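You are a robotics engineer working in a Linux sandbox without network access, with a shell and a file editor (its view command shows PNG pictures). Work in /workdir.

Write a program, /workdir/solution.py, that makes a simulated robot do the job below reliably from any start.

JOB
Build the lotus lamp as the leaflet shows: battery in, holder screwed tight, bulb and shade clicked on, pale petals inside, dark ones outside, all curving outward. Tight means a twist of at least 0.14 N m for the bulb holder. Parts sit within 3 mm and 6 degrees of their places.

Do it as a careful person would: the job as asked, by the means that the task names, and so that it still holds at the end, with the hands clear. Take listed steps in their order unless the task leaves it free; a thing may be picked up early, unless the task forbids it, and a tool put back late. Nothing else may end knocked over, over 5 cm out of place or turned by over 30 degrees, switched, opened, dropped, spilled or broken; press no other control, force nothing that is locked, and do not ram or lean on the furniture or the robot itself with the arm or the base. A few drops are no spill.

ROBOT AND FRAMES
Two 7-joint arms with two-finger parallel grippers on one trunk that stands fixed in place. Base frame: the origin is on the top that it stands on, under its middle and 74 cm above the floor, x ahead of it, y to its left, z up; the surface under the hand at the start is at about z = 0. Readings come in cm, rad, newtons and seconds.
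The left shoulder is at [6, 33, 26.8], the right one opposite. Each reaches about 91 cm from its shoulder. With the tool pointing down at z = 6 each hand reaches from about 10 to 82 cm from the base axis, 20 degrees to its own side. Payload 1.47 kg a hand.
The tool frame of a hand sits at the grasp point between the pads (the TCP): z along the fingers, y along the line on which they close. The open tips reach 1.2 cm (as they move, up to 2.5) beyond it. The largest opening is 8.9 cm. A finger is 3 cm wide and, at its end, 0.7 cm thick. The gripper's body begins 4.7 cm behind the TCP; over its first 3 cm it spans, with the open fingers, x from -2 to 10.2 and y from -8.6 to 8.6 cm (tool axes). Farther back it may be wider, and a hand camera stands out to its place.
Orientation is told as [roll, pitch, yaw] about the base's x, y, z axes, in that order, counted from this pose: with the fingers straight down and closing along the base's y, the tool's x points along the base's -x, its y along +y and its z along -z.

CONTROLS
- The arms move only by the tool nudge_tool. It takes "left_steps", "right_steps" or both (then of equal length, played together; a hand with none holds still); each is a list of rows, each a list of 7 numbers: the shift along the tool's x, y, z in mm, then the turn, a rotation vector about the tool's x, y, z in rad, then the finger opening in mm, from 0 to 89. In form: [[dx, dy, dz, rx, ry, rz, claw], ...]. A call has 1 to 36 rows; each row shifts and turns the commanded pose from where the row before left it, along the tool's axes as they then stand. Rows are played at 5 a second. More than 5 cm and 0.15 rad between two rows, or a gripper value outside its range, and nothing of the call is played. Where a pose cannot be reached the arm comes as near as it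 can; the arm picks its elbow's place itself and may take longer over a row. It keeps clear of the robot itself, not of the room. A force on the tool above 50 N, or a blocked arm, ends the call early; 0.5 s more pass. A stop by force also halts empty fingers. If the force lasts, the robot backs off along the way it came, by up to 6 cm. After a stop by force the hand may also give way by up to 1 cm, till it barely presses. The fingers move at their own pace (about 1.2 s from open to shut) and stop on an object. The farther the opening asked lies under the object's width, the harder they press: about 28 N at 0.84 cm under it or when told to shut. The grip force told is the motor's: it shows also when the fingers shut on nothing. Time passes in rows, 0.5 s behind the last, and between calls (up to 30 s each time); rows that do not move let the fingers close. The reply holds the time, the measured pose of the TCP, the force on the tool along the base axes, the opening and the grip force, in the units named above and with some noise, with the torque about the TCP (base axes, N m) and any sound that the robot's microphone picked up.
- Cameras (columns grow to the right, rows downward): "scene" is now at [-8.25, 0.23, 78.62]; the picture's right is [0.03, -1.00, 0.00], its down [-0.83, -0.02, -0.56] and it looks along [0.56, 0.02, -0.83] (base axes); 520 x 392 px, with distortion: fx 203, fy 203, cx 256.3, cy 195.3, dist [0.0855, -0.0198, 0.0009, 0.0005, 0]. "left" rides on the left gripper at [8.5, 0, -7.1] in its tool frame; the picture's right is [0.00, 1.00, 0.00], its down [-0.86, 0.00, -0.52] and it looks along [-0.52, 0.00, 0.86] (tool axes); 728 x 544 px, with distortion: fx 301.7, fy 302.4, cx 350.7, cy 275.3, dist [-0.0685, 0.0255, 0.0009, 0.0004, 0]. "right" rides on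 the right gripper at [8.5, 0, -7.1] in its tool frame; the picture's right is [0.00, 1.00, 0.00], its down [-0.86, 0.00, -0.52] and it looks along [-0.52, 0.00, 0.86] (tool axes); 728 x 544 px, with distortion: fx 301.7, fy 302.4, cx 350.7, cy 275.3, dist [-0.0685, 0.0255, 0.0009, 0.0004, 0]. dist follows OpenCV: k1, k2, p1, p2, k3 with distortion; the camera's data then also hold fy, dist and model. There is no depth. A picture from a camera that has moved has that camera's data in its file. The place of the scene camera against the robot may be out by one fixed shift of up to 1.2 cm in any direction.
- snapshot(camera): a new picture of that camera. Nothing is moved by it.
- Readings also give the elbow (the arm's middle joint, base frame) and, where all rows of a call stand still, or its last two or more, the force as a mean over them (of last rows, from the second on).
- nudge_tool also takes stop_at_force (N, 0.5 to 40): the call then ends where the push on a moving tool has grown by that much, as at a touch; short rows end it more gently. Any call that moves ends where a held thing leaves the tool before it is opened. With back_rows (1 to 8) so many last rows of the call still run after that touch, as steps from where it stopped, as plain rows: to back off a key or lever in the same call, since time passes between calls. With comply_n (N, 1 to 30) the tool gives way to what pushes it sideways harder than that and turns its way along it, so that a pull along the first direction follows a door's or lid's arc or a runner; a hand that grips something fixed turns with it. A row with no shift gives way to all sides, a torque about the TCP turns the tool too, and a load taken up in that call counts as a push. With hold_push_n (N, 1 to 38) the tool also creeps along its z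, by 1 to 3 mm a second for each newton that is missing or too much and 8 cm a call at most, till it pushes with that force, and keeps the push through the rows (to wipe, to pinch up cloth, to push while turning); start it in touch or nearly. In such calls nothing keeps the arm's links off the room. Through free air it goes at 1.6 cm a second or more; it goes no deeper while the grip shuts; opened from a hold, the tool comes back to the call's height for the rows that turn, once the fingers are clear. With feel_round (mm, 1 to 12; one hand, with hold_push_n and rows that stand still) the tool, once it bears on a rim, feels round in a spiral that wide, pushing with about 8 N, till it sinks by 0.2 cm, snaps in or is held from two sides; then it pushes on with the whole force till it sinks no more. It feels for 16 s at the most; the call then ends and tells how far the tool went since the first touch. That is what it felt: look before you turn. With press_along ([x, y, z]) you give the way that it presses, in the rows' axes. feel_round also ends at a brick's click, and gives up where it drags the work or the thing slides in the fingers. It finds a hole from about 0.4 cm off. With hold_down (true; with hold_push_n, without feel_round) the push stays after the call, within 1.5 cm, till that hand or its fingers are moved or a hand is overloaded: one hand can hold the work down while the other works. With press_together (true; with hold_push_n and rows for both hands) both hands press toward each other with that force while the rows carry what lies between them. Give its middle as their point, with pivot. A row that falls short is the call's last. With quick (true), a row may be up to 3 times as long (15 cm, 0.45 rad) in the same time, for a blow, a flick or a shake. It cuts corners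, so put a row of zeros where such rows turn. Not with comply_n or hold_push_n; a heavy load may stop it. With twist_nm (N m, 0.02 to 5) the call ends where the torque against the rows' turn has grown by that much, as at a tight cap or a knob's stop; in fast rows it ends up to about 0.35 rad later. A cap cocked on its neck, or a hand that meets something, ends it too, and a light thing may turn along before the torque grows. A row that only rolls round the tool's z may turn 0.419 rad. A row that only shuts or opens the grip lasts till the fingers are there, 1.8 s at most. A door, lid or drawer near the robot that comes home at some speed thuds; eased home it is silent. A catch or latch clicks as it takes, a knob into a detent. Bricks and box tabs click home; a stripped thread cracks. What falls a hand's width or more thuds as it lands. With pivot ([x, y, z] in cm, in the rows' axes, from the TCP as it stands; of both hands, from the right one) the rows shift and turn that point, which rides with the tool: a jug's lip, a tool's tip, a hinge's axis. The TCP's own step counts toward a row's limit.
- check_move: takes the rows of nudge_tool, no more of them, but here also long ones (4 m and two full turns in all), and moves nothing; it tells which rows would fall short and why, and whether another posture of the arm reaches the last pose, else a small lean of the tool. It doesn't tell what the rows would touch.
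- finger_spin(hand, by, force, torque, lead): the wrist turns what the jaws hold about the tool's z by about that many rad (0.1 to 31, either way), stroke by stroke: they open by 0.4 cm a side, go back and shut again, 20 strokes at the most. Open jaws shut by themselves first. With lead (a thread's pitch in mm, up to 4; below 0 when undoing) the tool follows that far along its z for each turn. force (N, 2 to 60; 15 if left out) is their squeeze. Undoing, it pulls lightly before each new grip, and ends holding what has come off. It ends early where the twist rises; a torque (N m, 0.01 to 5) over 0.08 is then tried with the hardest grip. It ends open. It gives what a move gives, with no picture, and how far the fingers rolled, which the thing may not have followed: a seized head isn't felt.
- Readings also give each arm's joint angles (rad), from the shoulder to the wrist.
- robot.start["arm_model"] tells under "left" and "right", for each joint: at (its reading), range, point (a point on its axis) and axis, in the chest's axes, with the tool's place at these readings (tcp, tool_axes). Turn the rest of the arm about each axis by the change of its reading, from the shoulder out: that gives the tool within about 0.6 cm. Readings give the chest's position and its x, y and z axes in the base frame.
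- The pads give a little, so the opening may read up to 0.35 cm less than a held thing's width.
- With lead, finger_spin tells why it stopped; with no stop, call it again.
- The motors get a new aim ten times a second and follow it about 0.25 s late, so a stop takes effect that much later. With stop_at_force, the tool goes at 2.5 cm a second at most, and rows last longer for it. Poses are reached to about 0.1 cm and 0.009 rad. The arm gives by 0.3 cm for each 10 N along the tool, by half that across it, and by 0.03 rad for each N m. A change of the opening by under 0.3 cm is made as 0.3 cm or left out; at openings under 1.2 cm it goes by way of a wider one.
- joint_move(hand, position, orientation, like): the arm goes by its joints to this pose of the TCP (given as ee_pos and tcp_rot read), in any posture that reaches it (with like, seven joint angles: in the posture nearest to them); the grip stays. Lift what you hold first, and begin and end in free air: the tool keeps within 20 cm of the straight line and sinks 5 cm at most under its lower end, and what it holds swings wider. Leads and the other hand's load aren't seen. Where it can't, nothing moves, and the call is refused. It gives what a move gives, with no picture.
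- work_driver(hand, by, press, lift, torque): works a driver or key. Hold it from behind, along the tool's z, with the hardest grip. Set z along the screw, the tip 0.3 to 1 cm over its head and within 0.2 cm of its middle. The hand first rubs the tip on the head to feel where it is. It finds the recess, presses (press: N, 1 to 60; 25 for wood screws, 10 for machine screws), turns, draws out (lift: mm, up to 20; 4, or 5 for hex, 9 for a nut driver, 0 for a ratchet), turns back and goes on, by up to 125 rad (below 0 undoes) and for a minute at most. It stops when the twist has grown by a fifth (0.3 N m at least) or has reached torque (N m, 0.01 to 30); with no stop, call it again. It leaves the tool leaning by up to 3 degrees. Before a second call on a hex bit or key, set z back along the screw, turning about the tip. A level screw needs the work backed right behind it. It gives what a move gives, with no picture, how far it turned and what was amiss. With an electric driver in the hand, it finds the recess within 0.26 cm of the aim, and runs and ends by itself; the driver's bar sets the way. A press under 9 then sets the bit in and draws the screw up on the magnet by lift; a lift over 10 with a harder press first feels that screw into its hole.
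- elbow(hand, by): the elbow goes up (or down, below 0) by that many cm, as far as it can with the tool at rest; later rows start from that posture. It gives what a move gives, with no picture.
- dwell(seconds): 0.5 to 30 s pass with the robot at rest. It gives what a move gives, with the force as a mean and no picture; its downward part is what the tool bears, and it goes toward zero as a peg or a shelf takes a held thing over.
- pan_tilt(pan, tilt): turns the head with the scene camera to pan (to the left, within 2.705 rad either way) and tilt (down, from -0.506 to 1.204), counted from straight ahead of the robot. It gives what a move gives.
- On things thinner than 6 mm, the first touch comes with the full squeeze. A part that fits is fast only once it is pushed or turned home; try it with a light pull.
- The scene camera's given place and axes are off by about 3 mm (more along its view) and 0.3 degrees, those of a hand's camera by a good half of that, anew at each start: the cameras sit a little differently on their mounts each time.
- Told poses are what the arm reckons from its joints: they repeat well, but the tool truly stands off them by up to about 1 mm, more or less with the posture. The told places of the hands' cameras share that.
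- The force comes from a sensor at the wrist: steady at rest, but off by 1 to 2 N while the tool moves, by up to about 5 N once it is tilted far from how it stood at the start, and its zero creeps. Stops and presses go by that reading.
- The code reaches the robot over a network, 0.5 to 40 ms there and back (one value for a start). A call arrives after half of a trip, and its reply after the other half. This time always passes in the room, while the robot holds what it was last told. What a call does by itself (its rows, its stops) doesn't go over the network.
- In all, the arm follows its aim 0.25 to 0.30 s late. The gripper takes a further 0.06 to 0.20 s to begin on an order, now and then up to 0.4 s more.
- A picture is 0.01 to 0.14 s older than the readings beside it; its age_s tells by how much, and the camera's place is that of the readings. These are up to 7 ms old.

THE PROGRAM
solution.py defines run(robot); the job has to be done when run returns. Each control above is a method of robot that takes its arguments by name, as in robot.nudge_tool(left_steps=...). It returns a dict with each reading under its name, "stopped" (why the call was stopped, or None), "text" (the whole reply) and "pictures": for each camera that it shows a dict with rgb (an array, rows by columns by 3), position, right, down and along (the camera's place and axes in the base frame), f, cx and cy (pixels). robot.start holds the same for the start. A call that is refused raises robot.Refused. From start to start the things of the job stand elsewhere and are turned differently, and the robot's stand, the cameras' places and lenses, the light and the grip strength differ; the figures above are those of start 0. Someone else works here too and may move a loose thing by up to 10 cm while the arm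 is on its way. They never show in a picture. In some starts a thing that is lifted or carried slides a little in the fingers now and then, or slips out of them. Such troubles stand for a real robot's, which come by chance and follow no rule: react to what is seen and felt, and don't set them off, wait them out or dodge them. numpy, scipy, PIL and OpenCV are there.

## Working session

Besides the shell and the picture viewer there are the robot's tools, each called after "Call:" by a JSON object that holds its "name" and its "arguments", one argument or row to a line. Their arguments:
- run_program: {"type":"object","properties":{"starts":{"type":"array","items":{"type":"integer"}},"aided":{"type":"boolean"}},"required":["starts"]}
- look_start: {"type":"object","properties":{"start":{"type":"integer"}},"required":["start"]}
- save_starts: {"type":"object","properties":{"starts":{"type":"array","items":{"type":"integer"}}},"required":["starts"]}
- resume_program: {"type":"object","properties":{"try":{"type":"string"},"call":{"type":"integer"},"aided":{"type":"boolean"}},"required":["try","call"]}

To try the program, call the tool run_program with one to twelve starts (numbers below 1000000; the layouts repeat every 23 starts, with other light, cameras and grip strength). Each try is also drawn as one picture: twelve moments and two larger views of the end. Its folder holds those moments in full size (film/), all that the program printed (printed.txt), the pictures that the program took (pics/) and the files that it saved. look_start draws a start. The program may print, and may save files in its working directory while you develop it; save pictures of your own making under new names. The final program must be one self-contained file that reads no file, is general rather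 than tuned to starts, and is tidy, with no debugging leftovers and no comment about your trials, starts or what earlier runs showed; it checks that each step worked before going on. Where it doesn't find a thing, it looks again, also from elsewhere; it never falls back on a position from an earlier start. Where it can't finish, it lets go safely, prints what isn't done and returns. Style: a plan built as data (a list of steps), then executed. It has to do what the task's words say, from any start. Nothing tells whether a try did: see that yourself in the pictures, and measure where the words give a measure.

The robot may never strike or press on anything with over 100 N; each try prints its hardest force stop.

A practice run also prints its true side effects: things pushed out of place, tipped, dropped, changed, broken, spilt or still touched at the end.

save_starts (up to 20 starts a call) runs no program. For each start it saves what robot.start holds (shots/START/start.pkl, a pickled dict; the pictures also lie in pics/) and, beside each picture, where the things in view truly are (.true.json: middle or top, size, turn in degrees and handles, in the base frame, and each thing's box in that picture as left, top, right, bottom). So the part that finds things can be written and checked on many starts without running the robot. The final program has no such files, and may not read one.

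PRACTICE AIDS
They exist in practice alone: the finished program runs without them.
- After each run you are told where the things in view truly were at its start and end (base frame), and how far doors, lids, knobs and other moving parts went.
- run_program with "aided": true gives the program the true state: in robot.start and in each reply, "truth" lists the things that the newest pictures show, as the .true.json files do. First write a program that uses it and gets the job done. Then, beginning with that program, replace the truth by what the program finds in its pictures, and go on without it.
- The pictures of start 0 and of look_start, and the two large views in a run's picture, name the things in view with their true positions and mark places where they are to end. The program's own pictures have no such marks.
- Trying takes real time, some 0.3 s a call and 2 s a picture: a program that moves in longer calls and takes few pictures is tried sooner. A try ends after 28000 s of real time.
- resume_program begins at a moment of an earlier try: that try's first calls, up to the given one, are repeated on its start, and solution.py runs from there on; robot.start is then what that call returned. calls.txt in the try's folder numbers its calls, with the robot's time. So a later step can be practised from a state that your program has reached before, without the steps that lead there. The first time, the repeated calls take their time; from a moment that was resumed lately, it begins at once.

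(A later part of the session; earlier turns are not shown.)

```bash
cd /workdir && cat src/50_bench.py src/70_plan.py
```

```text
# ---------------------------------------------------------------------------- what is on the table

class Bench:
    """What is known of the table: the lamp's base, the loose parts and the parts that are fitted."""

    def __init__(self, body):
        self.body, self.arms = body, list(body.arms.values())
        self.board, self.base, self.loose, self.fitted = None, None, [], []
        self.surveyed, self.fresh = False, False      # fresh: nothing was touched since the last stock was taken

    def arm_for(self, spot):
        return self.body.arms['left' if spot[1] > 0 else 'right']

    def floor(self, points):
        """The height of the board or the table under the points."""
        return floor_height(carry(inverse(self.board), points))

    def from_lamp(self, thing):
        return np.linalg.norm((thing.middle - self.base[:3, 3])[:2])

    def fixtures(self):
        return np.r_[carry(self.board, FIXTURES), carry(self.base, BASE_POINTS)]

    def solids(self, without=None):
        """Points on all that stands or lies on the table."""
        things = [thing.points for thing in self.loose + self.fitted if thing is not without]
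        return np.concatenate([self.fixtures()] + things)

    def update(self):
        """Tells the arms what to keep clear of."""
        blanket = lattice((28, 66, 20), (-48, 48, 49), (3.5, 0, 1))
        if not self.surveyed:
            blanket[np.abs(blanket[:, 1] - self.board[1, 3]) > 17, 2] = 13
        self.body.obstacles = cKDTree(np.r_[self.solids(), blanket])
        self.body.corner = carry(self.board, ROOM_CORNER)
        self.body.wood = carry(self.board, BOARD)

    def keep_high(self):
        """Keeps the arms high up and their elbows in, while nothing is known of the room."""
        self.body.obstacles = cKDTree(lattice((10, 66, 29), (-48, 48, 49), (16, 0, 1)))
        self.body.corner = np.array([-16, -54, 1.0])

    def locate(self):
        """Finds the lamp's base and, by looking at it, how each hand camera sits and how it renders colours."""
        pictures = self.body.robot.start['pictures']
        base = find_base([View(pictures[arm.name]) for arm in self.arms])
        for y in (8, -8, 22, -22):
            if base is None:
                self.keep_high()
                arm = self.arm_for((0, y))
                view = arm.watch((45, y, 40), (45, y, 0))
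                base = view and find_base([view])
        if base is None:
            raise Trouble("the lamp's base is not to be seen")
        self.board = self.base = base
        self.update()
        bases, top = [], carry(self.base, SOCKET_TOP * EZ)
        for arm in self.arms:
            arm.other.rest()
            views = [arm.watch(top + 20 * EZ - 5 * heading(angle), top, [angle + np.pi / 2])
                     for angle in arm.side * np.array([1.6, np.pi, -1.6])]
            base, arm.mount = calibrate(self.base, [view for view in views if view])
            bases.append(base)
        self.board = self.base = blend(*bases, 0.5)
        for arm, base in zip(self.arms, bases):
            arm.offset = (self.base - base)[:3, 3]
            arm.target = shift(*arm.offset) @ arm.target

    def follow_base(self, view):
        """Corrects the place of the lamp's base, which slides when it is pushed; whether the view bears it out."""
        def moved(base):
            return [Thing(thing.kind, base @ inverse(self.base) @ thing.pose) for thing in self.fitted]

        def fit(base):
            clear = view.behind(moved(base))
            return fit_base(base, [clear], 0.2) if len(RIMS.edges(clear, RIMS, base)[0]) > 30 else (base, 0.0)

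        base, support = fit(self.base)
        found = find_base([view], np.arctan2(self.base[1, 0], self.base[0, 0])) if support < 0.6 else None
        if found is not None:
            far, clearer = fit(found)
            base, support = (far, clearer) if clearer > max(support + 0.1, 0.52) else (base, support)
        if support > 0.45:
            for thing, there in zip(self.fitted, moved(base)):
                thing.pose = there.pose
            self.base = base
            self.update()
        return support > 0.45

    def look_for_base(self):
        """Has an empty hand look at the lamp's base, from one side after another, until it is made out."""
        arm = next(arm for arm in self.arms[::-1] if not arm.held)
        top = carry(self.base, SOCKET_TOP * EZ)
        arm.other.rest()
        for x, y, z in ((0, 0, 26), (10, 12, 19), (-6, 15, 19)):
            view = arm.watch(top + (x, y * arm.side, z), top)
            if view and self.follow_base(view):
                return

    def take_stock(self, views, centre, span, margin):
        """Notes the loose parts that the views show within the span about the centre.

        Those that were known near the rim of that field, or outside of it, are kept.
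        """
        def inside(thing):
            return (np.abs(thing.middle[:2] - centre) < np.subtract(span, margin)).all()

        kept = [thing for thing in self.loose if not inside(thing)]
        placed = kept + self.fitted + [arm.held for arm in self.arms if arm.held]
        wanted = {kind: kind.count - sum(thing.kind is kind for thing in placed) for kind in KINDS}
        found = detect([view for view in views if view], self.board, (centre - span, centre + span), wanted, self.fitted,
                       [thing for thing in self.loose if inside(thing)])
        self.loose = found + [thing for thing in kept if not any(alike(thing, other) for other in found)]
        self.fresh = self.surveyed = True
        self.update()

    def survey(self, height=30, aside=0):
        """Looks over the whole board and its surroundings, from above."""
        views = []
        for arm in self.arms[::-1]:
            arm.other.rest()
            rows = ((-7, (9, 25, 39)), (3, (33, 17, 0)), (13, (9, 25, 39)))
            for x, y in [(x, y + aside) for x, columns in rows for y in columns if y or arm.side < 0]:
                eye, spot = carry(self.board, [(x, arm.side * y, height), (1.3 * x - 1, arm.side * y, 0)])
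                views.append(arm.watch(eye, spot, (-2.2, -np.pi / 2, -0.9)))
        self.take_stock(views, self.board[:2, 3] + (-1, 0), np.array([26, 55 + aside]), 0)

    def search(self, spot):
        """Looks afresh at the surroundings of the spot."""
        arm = self.arm_for(spot)
        arm = arm.other if arm.held else arm
        arm.other.rest()
        middle = np.r_[np.clip(spot[:2] - self.board[:2, 3], (-8, -42), (12, 42)) + self.board[:2, 3], 0]
        views = [arm.watch(middle + (x, y, 31), (spot[0] + x / 2, spot[1] + y / 2, 0))
                 for x, y in ((-5, -7), (5, -7), (5, 7), (-5, 7))]
        self.take_stock(views, spot[:2], np.array([19, 19]), 8)

    def release(self, arm):
        """Opens the hand a little and returns the part, which is then loose."""
        thing = Thing(arm.held.kind, arm.pose @ arm.held.pose)
        self.loose.append(thing)
        self.fresh, arm.held = False, None
        arm.grip(arm.width + 1.2)
        self.update()
        return thing

    def before(self, view, thing):
        """The view without the tall parts that stand before the thing."""
        top, distance = thing.points[:, 2].max(), np.linalg.norm(thing.middle - view.place)
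        return view.behind([other for other in self.loose + self.fitted if other is not thing
                            and other.points[:, 2].max() > top + 1
                            and np.linalg.norm(other.points - view.place, axis=1).min() < distance - 1])

    def surprising(self, view, spot):
        """Whether the view shows a petal near the spot that isn't known to be there."""
        ground = spot + lattice((-7, 7, 29), (-7, 7, 29), (0, 0, 1))
        x, y, _ = carry(inverse(self.board), ground).T
        pixels = view.project(ground)
        purple = (view.colours(pixels)[:, 0] > 0.35) & (sample(view.behind(self.loose + self.fitted).free, pixels) > 0)
        purple &= (np.abs(y) < 51) & ((x > -16) | (np.abs(y) > 27))
        return ndimage.binary_erosion(purple.reshape(29, 29), np.ones((3, 3))).sum() > 3
# ---------------------------------------------------------------------------- the plan

@dataclass(eq=False)
class Step:
    """One part to fit. Heights are counted from its seat."""
    title: str
    kind: Kind
    seat: np.ndarray          # the part's pose when it is home, in the frame of the lamp's base
    rim: float                # the height at which it meets its place
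    rest: float               # the height down to which it is lowered
    finish: str               # what is then done to it
    standoff: float = 0.0     # how far outside of its place it comes down, to pass the parts that are there


PLAN = [Step('battery in', BATTERY_KIND, shift(z=2.9), 2.3, 0.6, 'drop_in'),
        Step('holder screwed tight', HOLDER_KIND, shift(z=4.05), 2.3, 0.95, 'screw'),
        Step('bulb clicked on', BULB_KIND, shift(z=7.15), 0.8, 0.1, 'click'),
        Step('shade clicked on', SHADE_KIND, shift(z=7.0), 1.0, 0.1, 'click')]
PLAN += [Step(f'{kind.name} in socket {k + 1}', kind, SOCKETS[kind.shape][k] @ shift(z=-1.78), 1.78, 0.0, 'leave', standoff)
         for kind, standoff in ((PALE_KIND, 0.0), (DARK_KIND, 2.0)) for k in (0, 2, 4, 6, 1, 3, 5, 7)]

ATTEMPTS = 12
TIGHT = 0.25                  # N m
PITCH = 0.2                   # of the holder's thread
LIGHT, FIRM = 3, 28           # N


class Builder:
    """Carries out the plan's steps and checks each."""

    def __init__(self, robot):
        self.body = Body(robot)
        self.bench = Bench(self.body)
        self.fetcher = Fetcher(self.bench, [Thing(step.kind, step.seat) for step in PLAN])
        self.done, self.setbacks = {}, 0              # setbacks: with the part that is in hand

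    def carry_out(self, step):
        """Tries the step until it has worked; whether it has."""
        trouble, self.setbacks = None, 0
        for attempt in range(ATTEMPTS):
            try:
                if trouble:
                    self.recover(trouble, attempt)
                arm = self.fetcher.fetch(Thing(step.kind, self.bench.base @ step.seat))
                self.lower(arm, step, self.bring(arm, step))
                self.note_fitted(step, getattr(self, step.finish)(arm, step))
                return True
            except Exception as error:
                trouble = error
                print(f'{step.title}: {trouble}')
        return False

    def note_fitted(self, step, thing):
        self.bench.loose.remove(thing)
        thing.pose = self.bench.base @ step.seat
        self.bench.fitted.append(thing)
        self.bench.update()
        self.done[step] = thing

    def stand_back(self):
        """Takes the hands back from what they are at, and returns the spots where a part was lost."""
        spots = []
        for arm in self.bench.arms:
            arm.target = arm.pose
            if arm.held and not arm.holds:
                arm.held = None
                spots.append(arm.pose[:3, 3])
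        for arm in sorted(self.bench.arms, key=lambda arm: bool(arm.held)):
            if not arm.held and arm.holds:
                arm.grip(arm.width + 1.2)
            if arm.room(arm.joints[None])[0] < 1.5:
                arm.ease(arm.pose @ shift(z=-8))
        return spots

    def recover(self, trouble, attempt):
        """Gets the hands clear and finds out afresh what the trouble has put in doubt."""
        for spot in self.stand_back() + ([trouble.spot] if isinstance(trouble, Changed) else []):
            self.bench.search(spot)
        if isinstance(trouble, Missing):
            self.bench.survey(30 + 3 * (attempt % 2), 2 * (attempt % 4) - 2)
        if isinstance(trouble, Misfit):
            self.bench.look_for_base()
        arm = self.fetcher.laden()
        self.setbacks = self.setbacks + 1 if arm else 0
        if arm and (isinstance(trouble, Awkward) or self.setbacks > 2):
            self.fetcher.put_down(arm)
            self.setbacks = 0
        elif arm and arm.grasp.by_end:
            self.fetcher.show(arm)

    def tool_over(self, arm, seat, height, standoff=0.0):
        return self.bench.base @ seat @ shift(0, standoff, height) @ inverse(arm.held.pose)

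    def bring(self, arm, step):
        """Carries the part to just over its place; returns the seat, turned as suits the arm."""
        bench = self.bench
        seats = [step.seat @ turn(EZ, angle) for angle in ([0] if step.kind.is_petal else np.arange(0, 6.2, 0.5))]
        top = max([thing.points[:, 2].max() for thing in bench.fitted] + [6])
        heights = [top + 2 - step.seat[2, 3]] + [8, 5.5] * (step.standoff > 0)
        options = list(itertools.product(heights, seats))
        for least in (0.42, 0.25, 0.15):
            arm.other.rest()
            paths = [[self.tool_over(arm, seat, height, step.standoff), self.tool_over(arm, seat, 0)] for height, seat in options]
            best = arm.choose(paths, [-0.2 * height for height, _ in options])
            if best is None:
                raise Trouble(f'the {arm.name} hand finds no way to the lamp')
            seat, near = options[best][1], step.rim + 1.2
            if self.look_ahead(arm, least):
                arm.slide(self.tool_over(arm, seat, near, step.standoff), self.tool_over(arm, seat, near), step=2, must=True)
                if self.look_ahead(arm, least):
                    return seat
                arm.slide(self.tool_over(arm, seat, near, step.standoff), paths[best][0], step=2, must=True)
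            self.fetcher.show(arm)
        raise Trouble(f'the {step.kind.name} keeps sliding in the fingers')

    def look_ahead(self, arm, least):
        """Looks at the part in hand and at the lamp below; whether the part sits as it did."""
        view, before = arm.look(), self.bench.base
        steady = arm.steady(view, least)
        self.bench.follow_base(view.behind([Thing(arm.held.kind, arm.pose @ arm.held.pose)]))
        if apart(before, self.bench.base)[0] > 1.5:
            raise Trouble('the lamp has moved')
        return steady

    def lower(self, arm, step, seat):
        """Lets the part down into its place, feeling round for it if it lands on the rim."""
        def too_high():
            arm.check()
            return (inverse(self.bench.base @ seat) @ arm.pose @ arm.held.pose)[2, 3] > step.rest + 0.4

        arm.ease(self.tool_over(arm, seat, step.rim + 0.9))
        arm.slide(self.tool_over(arm, seat, step.rim + 0.5))
        arm.bear(self.tool_over(arm, seat, step.rest - 0.45), LIGHT)
        if too_high():
            arm.feel_round()
        if too_high():
            self.lift_out(arm, step, seat, 'does not go in')

    def lift_out(self, arm, step, seat, fault):
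        """Gives up this attempt, with the part in hand and clear of the lamp."""
        arm.ease(shift(z=step.rim + 1.2) @ arm.target, 0.7)
        above = self.tool_over(arm, seat, step.rim + 1.2, step.standoff)
        arm.slide(above, shift(z=9) @ above, step=2)
        raise Misfit(f'the {step.kind.name} {fault}')

    def look_back(self, arm, thing):
        """Takes the open hand back from the part, and returns its view of it."""
        arm.ease(arm.target @ shift(z=-5))
        arm.slide(shift(z=4) @ arm.target, opening=FULL_OPEN)
        view = arm.look()
        self.bench.follow_base(view.behind([thing]))
        return view

    def touch(self, arm, step, force):
        """Presses the part with the shut fingertips, and returns how far above its seat it then is."""
        top = self.bench.base @ step.seat @ shift(z=step.kind.shape.points[:, 2].max())
        on_top = aim(-EZ, arm.pose[:3, 0], top[:3, 3]) @ shift(z=-tip_reach(0))
        arm.slide(shift(z=step.rim + 1.2) @ on_top, step=1.5, must=True)
        arm.grip(0)
        arm.bear(shift(z=-0.8) @ on_top, force, straight=force > LIGHT)
        height = arm.pose[2, 3] - on_top[2, 3]
        arm.slide(shift(z=1) @ on_top, step=0.4)
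        arm.slide(shift(z=step.rim + 3) @ on_top)
        arm.grip(step.kind.width + 2)
        return height

    def hand_on(self, arm, step, height):
        """The tool's pose, turned as it is now, in the end grasp on a round part that stands this high over its seat."""
        tips = self.bench.base @ step.seat @ shift(z=height) @ step.kind.tips
        return aim(-EZ, arm.pose[:3, 0], tips[:3, 3]) @ shift(z=-tip_reach(step.kind.width))

    def take_back(self, arm, step, thing, height, fault):
        """Takes a part that isn't fitted as it should be off its place again."""
        if height > -0.5:
            thing.pose = self.bench.base @ step.seat @ shift(z=max(height, 0))
            arm.feel(self.hand_on(arm, step, max(height, 0)), 4)
            if step.kind is HOLDER_KIND:
                self.spin(arm, -30, 3 * TIGHT)
            if self.fetcher.squeeze(arm, step.kind, step.kind.width):
                self.bench.loose.remove(thing)
                arm.held = Thing(step.kind, inverse(step.kind.end_grasps()[0]))
                self.lift_out(arm, step, inverse(self.bench.base) @ self.hand_on(arm, step, 0) @ arm.held.pose, fault)
        raise Changed(f'the {step.kind.name} {fault}', thing.middle)

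    def spin(self, arm, angle, torque):
        """Spins the holder on or off by about this angle; whether it was stopped by this torque."""
        reply = self.body.call('finger_spin', hand=arm.name, by=angle, force=25, torque=torque,
                               lead=10 * PITCH * np.sign(angle))
        arm.target, arm.opening = arm.pose, arm.width
        return 'torque asked' in str(reply['stopped'])

    def tighten(self, arm, stroke=2.4):
        """Turns the holder on by one stroke, the last of it in small steps; whether the wrist then feels it tight."""
        arm.slide(arm.target @ turn(EZ, min(0, arm.roll_room() - stroke - 0.6)), turn_step=0.3, must=True)
        if not self.fetcher.squeeze(arm, HOLDER_KIND, HOLDER_KIND.width):
            arm.grip(7)
            return False
        idle = arm.torque[2]
        arm.slide(arm.target @ turn(EZ, stroke) @ shift(z=PITCH * stroke / (2 * np.pi)), turn_step=0.1, twist_nm=0.1)
        for _ in range(12):
            if 0.06 < arm.torque[2] - idle < TIGHT:
                arm.slide(arm.target @ turn(EZ, 0.05))
        tight = arm.torque[2] - idle >= TIGHT
        arm.grip(7)
        return tight

    def drop_in(self, arm, step):
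        thing = self.bench.release(arm)
        self.look_back(arm, thing)
        height = self.touch(arm, step, LIGHT)
        if abs(height) > 0.3:
            self.take_back(arm, step, thing, height, 'is not at its height')
        return thing

    def screw(self, arm, step):
        thing = self.bench.release(arm)
        arm.grip(7)
        arm.ease(self.hand_on(arm, step, step.rest - 0.1))
        tight = self.spin(arm, 15.5, TIGHT) or any(self.tighten(arm) for _ in range(5))
        self.look_back(arm, thing)
        height = self.touch(arm, step, LIGHT)
        if abs(height) > 0.3 or not tight:
            self.take_back(arm, step, thing, height, 'does not come tight at its height')
        return thing

    def click(self, arm, step):
        thing, snaps = self.bench.release(arm), self.body.snaps
        self.look_back(arm, thing)
        for _ in range(3):
            height = self.touch(arm, step, FIRM)
            if self.body.snaps > snaps:
                return thing
            if abs(height) > 0.4:
                break
        self.take_back(arm, step, thing, height, 'does not click')

    def leave(self, arm, step):
        thing = self.bench.release(arm)
        if not self.in_place(step, [self.look_back(arm, thing)]):
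            raise Changed(f'the {step.kind.name} does not stand in its socket', thing.middle)
        return thing

    def in_place(self, step, views):
        home = Thing(step.kind, self.bench.base @ step.seat)
        seen = settle(home, views, (10, 6, 4, 2, 2), (0.2, 0.05))
        return seen.support > 0.25 and filled(seen, views)[1] > 0.5 and np.linalg.norm(seen.middle - home.middle) < 0.8

    def build(self):
        self.bench.locate()
        self.bench.survey()
        for step in PLAN:
            if not self.carry_out(step):
                return

    def stand_down(self):
        """Leaves the hands empty and clear of the lamp."""
        for _ in range(3 * (self.bench.base is not None)):
            try:
                self.stand_back()
                if self.fetcher.laden():
                    self.fetcher.put_down(self.fetcher.laden())
                for arm in self.bench.arms:
                    arm.rest()
                return
            except Trouble as trouble:
                print(f'standing down: {trouble}')


def run(robot):
    builder = Builder(robot)
    try:
        builder.build()
    except Trouble as trouble:
        print(trouble)
    builder.stand_down()
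    left = [step.title for step in PLAN if step not in builder.done]
    print(f'Not done: {", ".join(left)}.' if left else 'The lamp is built.')
```

```bash
cd /workdir && cat src/60_hands.py; cat dev/off.py dev/t_14.py dev/t_12.py
```

```text
# ---------------------------------------------------------------------------- getting a part in hand

class Fetcher:
    """Gets parts off the table and into the grasp that they are fitted with."""

    def __init__(self, bench, lamp):
        self.bench, self.lamp, self.failures = bench, lamp, []        # lamp: all the parts, fitted, in the base's frame

    def laden(self):
        return next((arm for arm in self.bench.arms if arm.held), None)

    def fetch(self, home):
        """Returns the arm that holds a part by its end, of the kind that belongs in this place."""
        kind, arm = home.kind, self.laden()
        if arm and arm.held.kind is not kind:
            self.put_down(arm)
            arm = None
        if not arm:
            self.make_way(home)
            arm = self.pick_one(home)
        if not arm.grasp.by_end:
            arm = self.hand_over(arm)
        if kind is BATTERY_KIND and self.upside_down(arm):
            arm.held = turned_over(arm.held)
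            arm.grasp = Grasp(arm.grasp.pose, arm.held.pose, kind.width, False)
            arm = self.hand_over(arm)
        return arm

    def upside_down(self, arm):
        """Whether the battery's print shows that it is held by its foot."""
        sign = print_upright(arm.look(), arm.pose @ arm.held.pose)
        for angle in (np.pi / 2, 0, np.pi):
            if abs(sign) < 0.05:
                sign += print_upright(self.show(arm, [angle])[-1], arm.pose @ arm.held.pose)
        return sign < -0.03

    def show(self, arm, angles=(0, np.pi, 0.5, -0.5, 2.6, -2.6)):
        """Holds the part up, turned by one of the angles, and inspects it."""
        arm.other.rest()
        spot = self.bench.board @ shift(0, 12 * arm.side, 20)
        arm.choose([[spot @ turn(EZ, arm.side * angle) @ inverse(arm.held.pose)] for angle in angles])
        return self.inspect(arm)

    @staticmethod
    def inspect(arm):
        """Has both cameras see how the part sits in the hand; returns the views."""
        middle, views = carry(arm.pose, arm.held.middle), [arm.look()]
        for x, y in ((0, 19), (9, 16), (-9, 16)):
            if len(views) < 2:
                view = arm.other.watch(middle + (x, -y * arm.side, 9), middle, (0, np.pi))
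                views += [view] if view else []
        arm.measure(views)
        return views

    def hemmed_in(self, thing, kinds):
        """Whether the thing will lose its good grasps when the parts of these kinds are fitted."""
        def best(points):
            return max([grasp.merit for grasp in rank_grasps(thing, points, self.bench.floor)], default=-9)

        if self.bench.from_lamp(thing) > 25:
            return False
        fixtures = self.bench.fixtures()
        later = best(np.concatenate([fixtures] + [carry(self.bench.base, part.points) for part in self.lamp if part.kind in kinds]))
        return later < 1 and later < best(fixtures) - 0.2

    def make_way(self, home):
        """Sets aside the loose parts of other kinds that lie where a part is to be fitted, or would be hemmed in."""
        column = cKDTree(home.points[:, :2])
        for thing in list(self.bench.loose):
            if thing.kind is not home.kind and thing in self.bench.loose:
                high = thing.points[thing.points[:, 2] > 4.2, :2]
                if column.query(high)[0].min(initial=9) < 0.5 or self.hemmed_in(thing, KINDS[:KINDS.index(thing.kind)]):
                    choice = self.choose([thing])
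                    if choice:
                        self.put_down(self.pick(*choice))

    def pick_one(self, home):
        """Picks up the handiest part for this place; what is in the way of them all is first set aside."""
        bench, kind = self.bench, home.kind

        def uncovered(group):
            return [thing for thing in group if not covering(thing, bench.loose)]

        for _ in range(4):
            things = [thing for thing in bench.loose if thing.kind is kind]
            if not things:
                raise Missing(f'no {kind.name} is to be seen')
            covers = [cover for thing in things for cover in covering(thing, bench.loose)]
            covers += [upper for cover in covers for upper in covering(cover, bench.loose)]
            neighbours = [other for other in bench.loose for thing in things
                          if other is not thing and cKDTree(thing.points).query(other.points)[0].min() < 2.5]
            choices = ((self.choose(group, place), place) for group, place in (
                (uncovered(things), home), (uncovered(covers), None), (uncovered(neighbours), None),
                (uncovered(things), None), (things, home), (covers, None), (things, None)))
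            choice, place = next((entry for entry in choices if entry[0]), (None, None))
            if not choice:
                break
            if place:
                return self.pick(*choice)
            self.put_down(self.pick(*choice))
        raise Missing(f'no {kind.name} can be grasped')

    def choose(self, things, home=None):
        """The best arm, thing, grasp and path, to fit the thing at its home or just to move it; None if there is none.

        Things near the lamp go first, before it grows over them.
        """
        bench, scored, fitting = self.bench, [], dict.fromkeys(self.bench.arms, 0.0)
        for arm in bench.arms if home else ():
            ends = [home.pose @ place @ end for place in (shift(), shift(0, 2.5, 6)) for end in home.kind.end_grasps()]
            fitting[arm] = arm.postures(ends)[1].min(1).reshape(2, -1).max(0).min()
        urgent = {thing: len(things) > 1 and self.hemmed_in(thing, KINDS[:KINDS.index(thing.kind) + 1]) for thing in things}
        for rank, thing in enumerate(sorted(urgent, key=lambda thing: (not urgent[thing], bench.from_lamp(thing)))):
            ranked = rank_grasps(thing, bench.solids(thing), bench.floor)
            cover = sum(overlap(thing, other)[0] for other in covering(thing, bench.loose))
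            for arm in bench.arms:
                grasps = [grasp for grasp in ranked if arm.may_reach(grasp.pose) and arm.side * thing.middle[1] > -22]
                grasps = [grasp for grasp in grasps[:30] + grasps[30::max(1, len(grasps) // 60)]
                          if not home or leads_on(thing.kind, grasp)]
                strains = arm.postures([grasp.pose for grasp in grasps])[1].min(1) if grasps else []
                for grasp, strain in zip(grasps, strains):
                    misses = sum(apart(grasp.pose, pose)[0] < 1.5 for pose in self.failures)
                    cost = 0.4 * (strain + fitting[arm if grasp.by_end else arm.other]) + 0.6 * misses + 6 * cover
                    cost += 0.05 * rank - 1.5 * urgent[thing] - 0.01 * min(arm.side * thing.middle[1], 10)
                    scored += [(grasp.merit - cost, arm, thing, grasp)] if np.isfinite(cost) else []
            scored.sort(key=lambda entry: -entry[0])
            if scored and scored[0][0] > 1.2:
                choice = self.first_in_reach(scored)
                if choice:
                    return choice
                scored = []
        return self.first_in_reach(scored)

    def first_in_reach(self, scored):
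        for _, arm, thing, grasp in scored[:6] + scored[6:80:5]:
            arm.other.rest()
            for path in self.approaches(grasp):
                if arm.way(path[0], path[1:]) is not None:
                    return arm, thing, grasp, path
        return None

    def approaches(self, grasp):
        """Paths into the grasp that begin where the open hand is clear of everything.

        The first is straight; the second leans, which spares the elbow when the part is near or far.
        """
        solids, centre = self.bench.solids(), shift(*grasp.pose[:3, 3])
        solids = solids[(solids[:, 2] > 5) & (np.linalg.norm(solids - grasp.pose[:3, 3], axis=1) < 35)]
        for lean in [0] + [0.35] * int(centre[0, 3] < 36) + [-0.35] * int(centre[0, 3] > 56):
            poses = [centre @ turn(EY, lean) @ inverse(centre) @ grasp.pose @ shift(z=-back) for back in (11, 14, 17)]
            clear = (pose for pose in poses if box_gaps(hand_boxes(FULL_OPEN), carry(inverse(pose), solids)).min(initial=9) > 1.5)
            yield [next(clear, poses[-1]), grasp.pose @ shift(z=-4.5), grasp.pose]

    def pick(self, arm, thing, grasp, path):
        """Takes the thing, looking at it twice on the way down, and lifts it."""
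        bench, hold, views = self.bench, grasp.hold, []
        arm.travel(path, FULL_OPEN)
        for reaches in ((12, 8, 5, 3, 2, 2), (7, 5, 3, 2, 2)):
            if views:
                arm.grip(grasp.opening)
                self.approach(arm, thing.pose @ inverse(hold) @ shift(z=-4.5), thing)
            view = arm.look()
            views.append(bench.before(view, thing))
            seen = settle(thing, views, reaches, (0.4, 0.1))
            full = filled(seen, views[-1:])[1] > (0.5 if thing.kind.is_petal else 0.35)
            if seen.support < 0.3 or not full or np.linalg.norm(seen.middle - thing.middle) > 1.3:
                self.failures.append(grasp.pose)
                raise Changed(f'the {thing.kind.name} is not where it was', thing.middle)
            thing.pose = foremost([seen, settle(turned_over(seen), views, (14, 10, 7, 5, 3, 2, 2))], 0.07).pose
            if thing.pose is not seen.pose:
                raise Trouble(f'the {thing.kind.name} lies the other way round')
            if len(views) == 1 and not bench.fresh and bench.surprising(view, thing.middle):
                raise Changed(f'something has come to lie near the {thing.kind.name}', thing.middle)
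        goal = thing.pose @ inverse(hold)
        room = headroom(goal @ shift(z=tip_reach(grasp.width)), grasp.width, grasp.opening, bench.floor)
        goal = shift(z=np.clip(0.05 - room, 0, 0.3)) @ goal
        bench.fresh = False
        arm.slide(goal @ shift(z=-3.5), must=True)
        short = arm.feel(goal, 4)
        if short > 0.7 or not self.squeeze(arm, thing.kind, grasp.width):
            self.failures.append(grasp.pose)
            raise Changed(f'the {thing.kind.name} was missed', thing.middle)
        hold = inverse(arm.pose) @ thing.pose if short else hold
        bench.loose.remove(thing)
        bench.update()
        arm.held, arm.grasp = Thing(thing.kind, hold), grasp
        lifted = shift(z=3.5 if thing.pose[2, 2] > 0.8 else 2) @ arm.target
        if arm.slide(lifted, step=0.5, stop_at_force=12):
            arm.check()
            self.failures.append(grasp.pose)
            raise Changed(f'the {thing.kind.name} is stuck', bench.release(arm).middle)
        arm.slide(lifted @ shift(z=-3), shift(z=1) @ path[0])
        arm.check()
        return arm

    @staticmethod
    def approach(arm, goal, thing):
        if arm.ease(goal, 3):
            raise Changed(f'something is in the way to the {thing.kind.name}', thing.middle)

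    @staticmethod
    def squeeze(arm, kind, width):
        """Shuts the fingers on a part of this width, no harder than it bears; whether they hold it."""
        arm.grip(max(width - kind.squeeze, 0.15))
        if arm.grip_force < 6 and width > 1:
            arm.grip(arm.opening - 0.31)
        return arm.holds and -0.55 < arm.width - width < 0.45

    def hand_over(self, giver):
        """Passes the part to the other hand, which takes it by its end."""
        taker, kind = giver.other, giver.held.kind
        taker.rest()
        ends = self.hold_out(giver, list(second_grasps(kind, giver.grasp)))
        views = [giver.look()]
        if not giver.make_out(views):
            views = self.inspect(giver)
        goals = [giver.pose @ giver.held.pose @ end for end in ends]
        best = next((i for i, goal in enumerate(goals) if taker.travel([goal @ shift(z=-7), goal], kind.width + 1.6)), None)
        if best is None:
            raise Trouble(f'the {taker.name} hand finds no way to the {kind.name}')
        giver.measure(views + [taker.look()])
        part = giver.pose @ giver.held.pose
        goal = part @ ends[best]
        taker.slide(goal @ shift(z=-4.3), must=True)
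        if taker.feel(goal, 4, 0.6) > 1.0 or not self.squeeze(taker, kind, kind.width):
            raise Trouble(f'the {taker.name} hand missed the {kind.name}')
        giver.grip(giver.grasp.width + 1.5)
        taker.held, taker.grasp = Thing(kind, inverse(taker.pose) @ part), Grasp(goal, inverse(ends[best]), kind.width, True)
        giver.held = None
        giver.slide(giver.target @ shift(z=-3))
        giver.slide(giver.target @ shift(z=-5), opening=FULL_OPEN)
        taker.measure([giver.look(), taker.look()])
        giver.rest()
        return taker

    def hold_out(self, giver, ends):
        """Holds the part out to the other hand, and returns that hand's end grasps, the handiest first."""
        hold, kind = giver.held.pose, giver.held.kind
        if not ends:
            raise Awkward(f'the {kind.name} is not held so that it can be passed on')
        tips = hold @ kind.tips
        offer = inverse(aim(-tips[:3, 2], (-0.2, 0, 1), tips[:3, 3]))
        head_on = tips[2, 2] < -0.8
        options = list(itertools.product((12, 0) if head_on else (17, 12), (0.08, 0.25) if head_on else (0.55, 0.8), (0, 0.6, -0.6)))
        poses = [aim((0, -giver.side * np.cos(rise), np.sin(rise)), -EZ, carry(self.bench.board, (0, giver.side * y, 22)))
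                 @ turn(EZ, roll) @ offer for y, rise, roll in options]
        costs = giver.other.postures([pose @ hold @ end for pose in poses for end in ends])[1].min(1).reshape(len(poses), -1)
        costs += [0 if kind.is_petal else 8 * abs((hold @ end)[1, 1]) for end in ends]
        best = giver.choose([[pose] for pose in poses], costs.min(1) + [abs(roll) - 0.1 * y for y, _, roll in options], 8)
        if best is None:
            raise Awkward(f'the hands find no place to pass the {kind.name}')
        return [ends[i] for i in np.argsort(costs[best])[:4]]

    def put_down(self, arm):
        """Lays the part on a free spot of the board."""
        bench, thing = self.bench, arm.held
        level = frame(arm.grasp.pose[:3, :3])
        if arm.grasp.by_end:
            level = frame(FINGERS_DOWN) @ turn(EX, 0.8 * np.sign(thing.pose[1, 1]) * thing.kind.is_petal)
        fingers = lattice((-1.5, 1.5, 3), (-arm.width / 2 - 2, arm.width / 2 + 2, 9), (tip_reach(arm.width), 0, 1))
        solids = bench.solids()
        taken = cKDTree(solids[:, :2])
        spots = carry(bench.board, lattice((-10, 16, 14), (-40, 40, 41), (BOARD_TOP, 0, 1)))
        goals, costs = [], []
        for yaw in np.arange(0, 6.2, np.pi / 6):
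            pose = turn(EZ, yaw) @ level
            points = carry(pose, np.r_[thing.points[::4], fingers])
            origin = np.r_[carry(pose, thing.middle)[:2], points[:, 2].min()]
            placed = spots[:, None] + points - origin
            room = taken.query(placed[..., :2], distance_upper_bound=3)[0].min(1).clip(max=3)
            room -= 3 * (bench.floor(placed.reshape(-1, 3)).reshape(len(spots), -1).min(1) < BOARD_TOP)
            from_lamp = np.linalg.norm(spots - bench.base[:3, 3], axis=1)
            cost = 0.03 * np.linalg.norm(spots - arm.pose[:3, 3], axis=1) - 3 * room - 0.4 * from_lamp.clip(max=21)
            for i in np.argsort(cost)[:2]:
                goals.append(shift(*spots[i] - origin) @ pose)
                costs.append(cost[i])
        arm.other.rest()
        best = arm.choose([[shift(z=12) @ goal, goal] for goal in goals], np.array(costs), 12)
        if best is None:
            raise Trouble(f'there is no place to put the {thing.kind.name} down')
        arm.slide(shift(z=4) @ goals[best], must=True)
        if arm.feel(goals[best], 3) > 1.5:
            raise Changed(f'something is in the way of laying the {thing.kind.name} down', carry(goals[best], thing.middle))
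        spot = bench.release(arm).middle
        arm.slide(arm.target @ shift(z=-6), shift(z=6) @ arm.target @ shift(z=-6))
        bench.search(spot)


"""offline helpers: loads src/*.py"""
import glob,pickle,sys,time,json
for _f in sorted(glob.glob('/workdir/src/*.py')): exec(compile(open(_f).read(),_f,'exec'))
from scipy.optimize import least_squares
np.set_printoptions(precision=2,suppress=True,linewidth=180)
def pk(f): return pickle.load(open(f,'rb'))
def vw(f,mount=np.eye(4),cut=328):
    v=View(pk('/workdir/runs/'+f+'.pkl'),mount); v.free[cut:]=0; v.framed=v.free; v.name=f; return v
def dpose(d): return frame(spin(d[3:6]),d[:3])
def show(v,items,half=(90,70),sc=2,c=None):
    if c is None: c=v.project(carry(items[0][1],items[0][0].middle))
    x0,y0=np.clip(np.array(c)-half,0,np.array([728,544])-2*np.array(half)).astype(int)
    im=cv2.resize(v.rgb[y0:y0+2*half[1],x0:x0+2*half[0],::-1],None,fx=sc,fy=sc,interpolation=cv2.INTER_CUBIC)
    for it in items:
        for u in (outline(v,it[0],it[1])[1]-[x0,y0]+.5)*sc-.5: cv2.circle(im,(int(u[0]*16),int(u[1]*16)),12,it[2] if len(it)>2 else (0,255,0),-1,cv2.LINE_AA,4)
    return im
def mont(ims,cols,out='a'):
    h=max(i.shape[0] for i in ims);w=max(i.shape[1] for i in ims)
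    ims=[cv2.copyMakeBorder(i,0,h-i.shape[0],0,w-i.shape[1],0) for i in ims]
    while len(ims)%cols: ims.append(np.zeros_like(ims[0]))
    cv2.imwrite(f'/workdir/v/{out}.png',np.vstack([np.hstack(ims[i:i+cols]) for i in range(0,len(ims),cols)]))
def fit_shape(make,x,sig,groups,iters=(8,6,4,3,2,2,2),psig=(3,3,3,.5,.5,.5)):
    """groups: [(pose,[views])]; returns x, poses"""
    x=np.array(x,float);x0=x.copy();poses=[g[0] for g in groups];n=len(x)
    for reach in iters:
        sh=make(x);obs=[];(ed,shr)=sh.mark_edges;mid=shift(*sh.middle)
        for gi,(g,T) in enumerate(zip(groups,poses)):
            for v in g[1]:
                m,p,nr,mat=outline(v,sh,T)
                if len(m)==0: continue
                m=cKDTree(sh.marks).query(m)[1]
                d,w=find_edges(v,p,nr,mat,reach);obs.append((gi,v,ed[m],shr[m],p+d[:,None]*nr,nr,w))
        def res(y):
            P=make(y[:n]).points;r=[]
            for gi,v,e,s,t,nr,w in obs:
                T=poses[gi]@mid@dpose(y[n+6*gi:])@inverse(mid);r.append(w*((v.project(carry(T,P[e[:,0]]*(1-s)+P[e[:,1]]*s))-t)*nr).sum(1))
            return np.r_[np.concatenate(r),.3*(y[:n]-x0)/sig,.3*y[n:]/np.tile(psig,len(poses))]
        s=least_squares(res,np.r_[x,np.zeros(6*len(poses))],loss='cauchy',f_scale=reach/4,max_nfev=12);x=s.x[:n]
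        poses=[T@mid@dpose(s.x[n+6*i:])@inverse(mid) for i,T in enumerate(poses)]
    print(np.round(x,2).tolist(),'med',np.median(abs(s.fun)))
    return x,poses
def tri(vs,uvs):
    A=np.zeros((3,3));b=np.zeros(3)
    for v,uv in zip(vs,uvs):
        d=v.rays([uv])[0];M=np.eye(3)-np.outer(d,d);A+=M;b+=M@v.place
    return np.linalg.solve(A,b)
def lv(f,w=None,w2=None):
    d=pk(f if f.startswith('/') else '/workdir/runs/'+f+'.pkl');v=View.__new__(View);v.__dict__.update(d);v.tint=np.zeros(3,np.float32) if 'tint' not in d else d['tint']
    if 'hands' not in d:
        v.framed=np.zeros_like(v.free);v.framed[5:495,5:-5]=1;v.hands=[];v.slack=.06;v.add_hand(v.tool,w or 8.9,True)
        if w2: v.add_hand(v.other,w2,False)
    v.name=f;return v
def stream(f):
    out=[]
    with open(f,'rb') as f:
        while True:
            try: out.append(pickle.load(f))
            except Exception: return out
def metas(run):
    out=stream(f'/workdir/runs/{run}/views.pk')
    fs=sorted(glob.glob(f'/workdir/runs/{run}/pics/*.json'),key=lambda f:int(f.split('/')[-1].split('_')[0]));fs=[f for f in fs if 'true' not in f and '/000_' not in f]
    js=[json.load(open(f))['position'] for f in fs];i=0
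    for m in out:
        for j in range(i,len(fs)):
            if m['cam'] in fs[j][-11:] and np.abs(np.subtract(js[j],m['told'][:3,3])).max()<.25: m['file']=fs[j][:-4]+'png';i=j+1;break
    return out
KD={k.name:k for k in KINDS}
class Run:
    def __init__(s,run):
        s.run=glob.glob(f'/workdir/runs/*{run}')[-1].split('/')[-1];s.m={m['n']:m for m in metas(s.run)};s.things=stream(f'/workdir/runs/{s.run}/things.pk')
    def view(s,n): return mkview(s.run,s.m[n])
    def at(s,n,tag=None): return [t for t in s.things if t['n']==n and tag in(None,t['tag'])]
    def pic(s,n,half=(110,90),sc=2,i=-1,k=-1,plain=False):
        t=s.at(n)[i];v=s.view(t['views'][k]);T=t.get('tool',np.eye(4));sh=KD[t['kind']].shape
        im=show(v,[] if plain else [(sh,T@t['after'])],half,sc,v.project(carry(T@t['after'],sh.middle)));cv2.putText(im,f'{s.run[9:]}#{n}',(4,14),0,.5,(255,255,0),1);return im
def mkview(run,m,off=0):
    v=View.__new__(View);v.shadow=0.;v.__dict__.update(m);v.free=cv2.imdecode(m['png'],0);v.framed=np.zeros_like(v.free);v.framed[5:495,5:-5]=1
    v.rgb=np.ascontiguousarray(cv2.imread(m['file'])[...,::-1]);return v
def survey(run,n=23):
    ms=metas(run)[:n];vs=[mkview(run,m) for m in ms]
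    try: base,cal=pk(f'/workdir/runs/{run}/cal.pk')
    except FileNotFoundError: return None,vs,[]
    if run.startswith('021'):
        try: base,cal=pk(f'/workdir/runs/{run}/cal2.pk')
        except FileNotFoundError:
            base[2,3]=0;c={h:calibrate(base,[v for v in vs[:6] if v.cam==h]) for h in('left','right')};base=blend(c['left'][0],c['right'][0],.5)
            cal={h:(m,(base-b)[:3,3]) for h,(b,m) in c.items()};pickle.dump((base,cal),open(f'/workdir/runs/{run}/cal2.pk','wb'));print(cal['left'][1],base[:3,3])
        for v in vs: v.pose=shift(*cal[v.cam][1])@v.told@cal[v.cam][0]
    for v in vs: v.balance(carry(base,BOARD))
    tr={}
    for m in ms:
        for t in m['truth'] or []: tr[(t['name'],round(t['centre'][0]),round(t['centre'][1]))]=t
    out=[]
    for t in tr.values():
        if not any(t['name']==o['name'] and np.linalg.norm(np.subtract(t['centre'],o['centre']))<.3 for o in out): out.append(t)
    return base,vs,out
RUNS=[f'021_start{s}' for s in(1,4,7,12,13,19)]
from off import *
ims=[]
for run in sys.argv[1:]:
    base,vs,tr=survey(run,26);b,f=pk(f'/workdir/runs/{run}/found.pk');f=[Thing(KD[n],T,s) for n,T,s in f]
    for t in tr:
        c=np.array(t['centre'])
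        if min(np.linalg.norm(x.middle-c) for x in f)>1 and any(k in t['name'] for k in('petal','shade','holder','bulb','batt')):
            print(run,t['name'],c,t['tilt'],t['yaw'])
            near=sorted([v for v in vs[6:] if sample(v.free,v.project(c[None]))[0]],key=lambda v:np.linalg.norm(v.place-c))[:3]
            for v in near: ims.append(show(v,[(x.kind.shape,x.pose) for x in f if np.linalg.norm(x.middle-c)<12],(120,90),2,v.project(c)))
mont(ims,3)
exec(open('t_st.py').read())
r=sys.argv[1];V=False;LB[:]=[-.1,0,0,0];ATTEMPTS=2
f=Fake(int(r.split('start')[1])%23,False);B=Builder(f);B.bench.base,B.bench.loose=layout(r);B.bench.board=B.bench.base;B.bench.take_stock()
for st in PLAN:
    if not B.carry_out(st):
        diagnose(B,st);t=[t for t in B.bench.loose if t.kind is st.kind][0];print(t.pose)
        R=Run(r);vs=[R.view(k) for k in R.m if k<70]
        mont([show(v,[(t.kind.shape,t.pose)],(120,90),2) for v in best_views(vs,t,3)],3)
        break
print(r,len(B.done))
```

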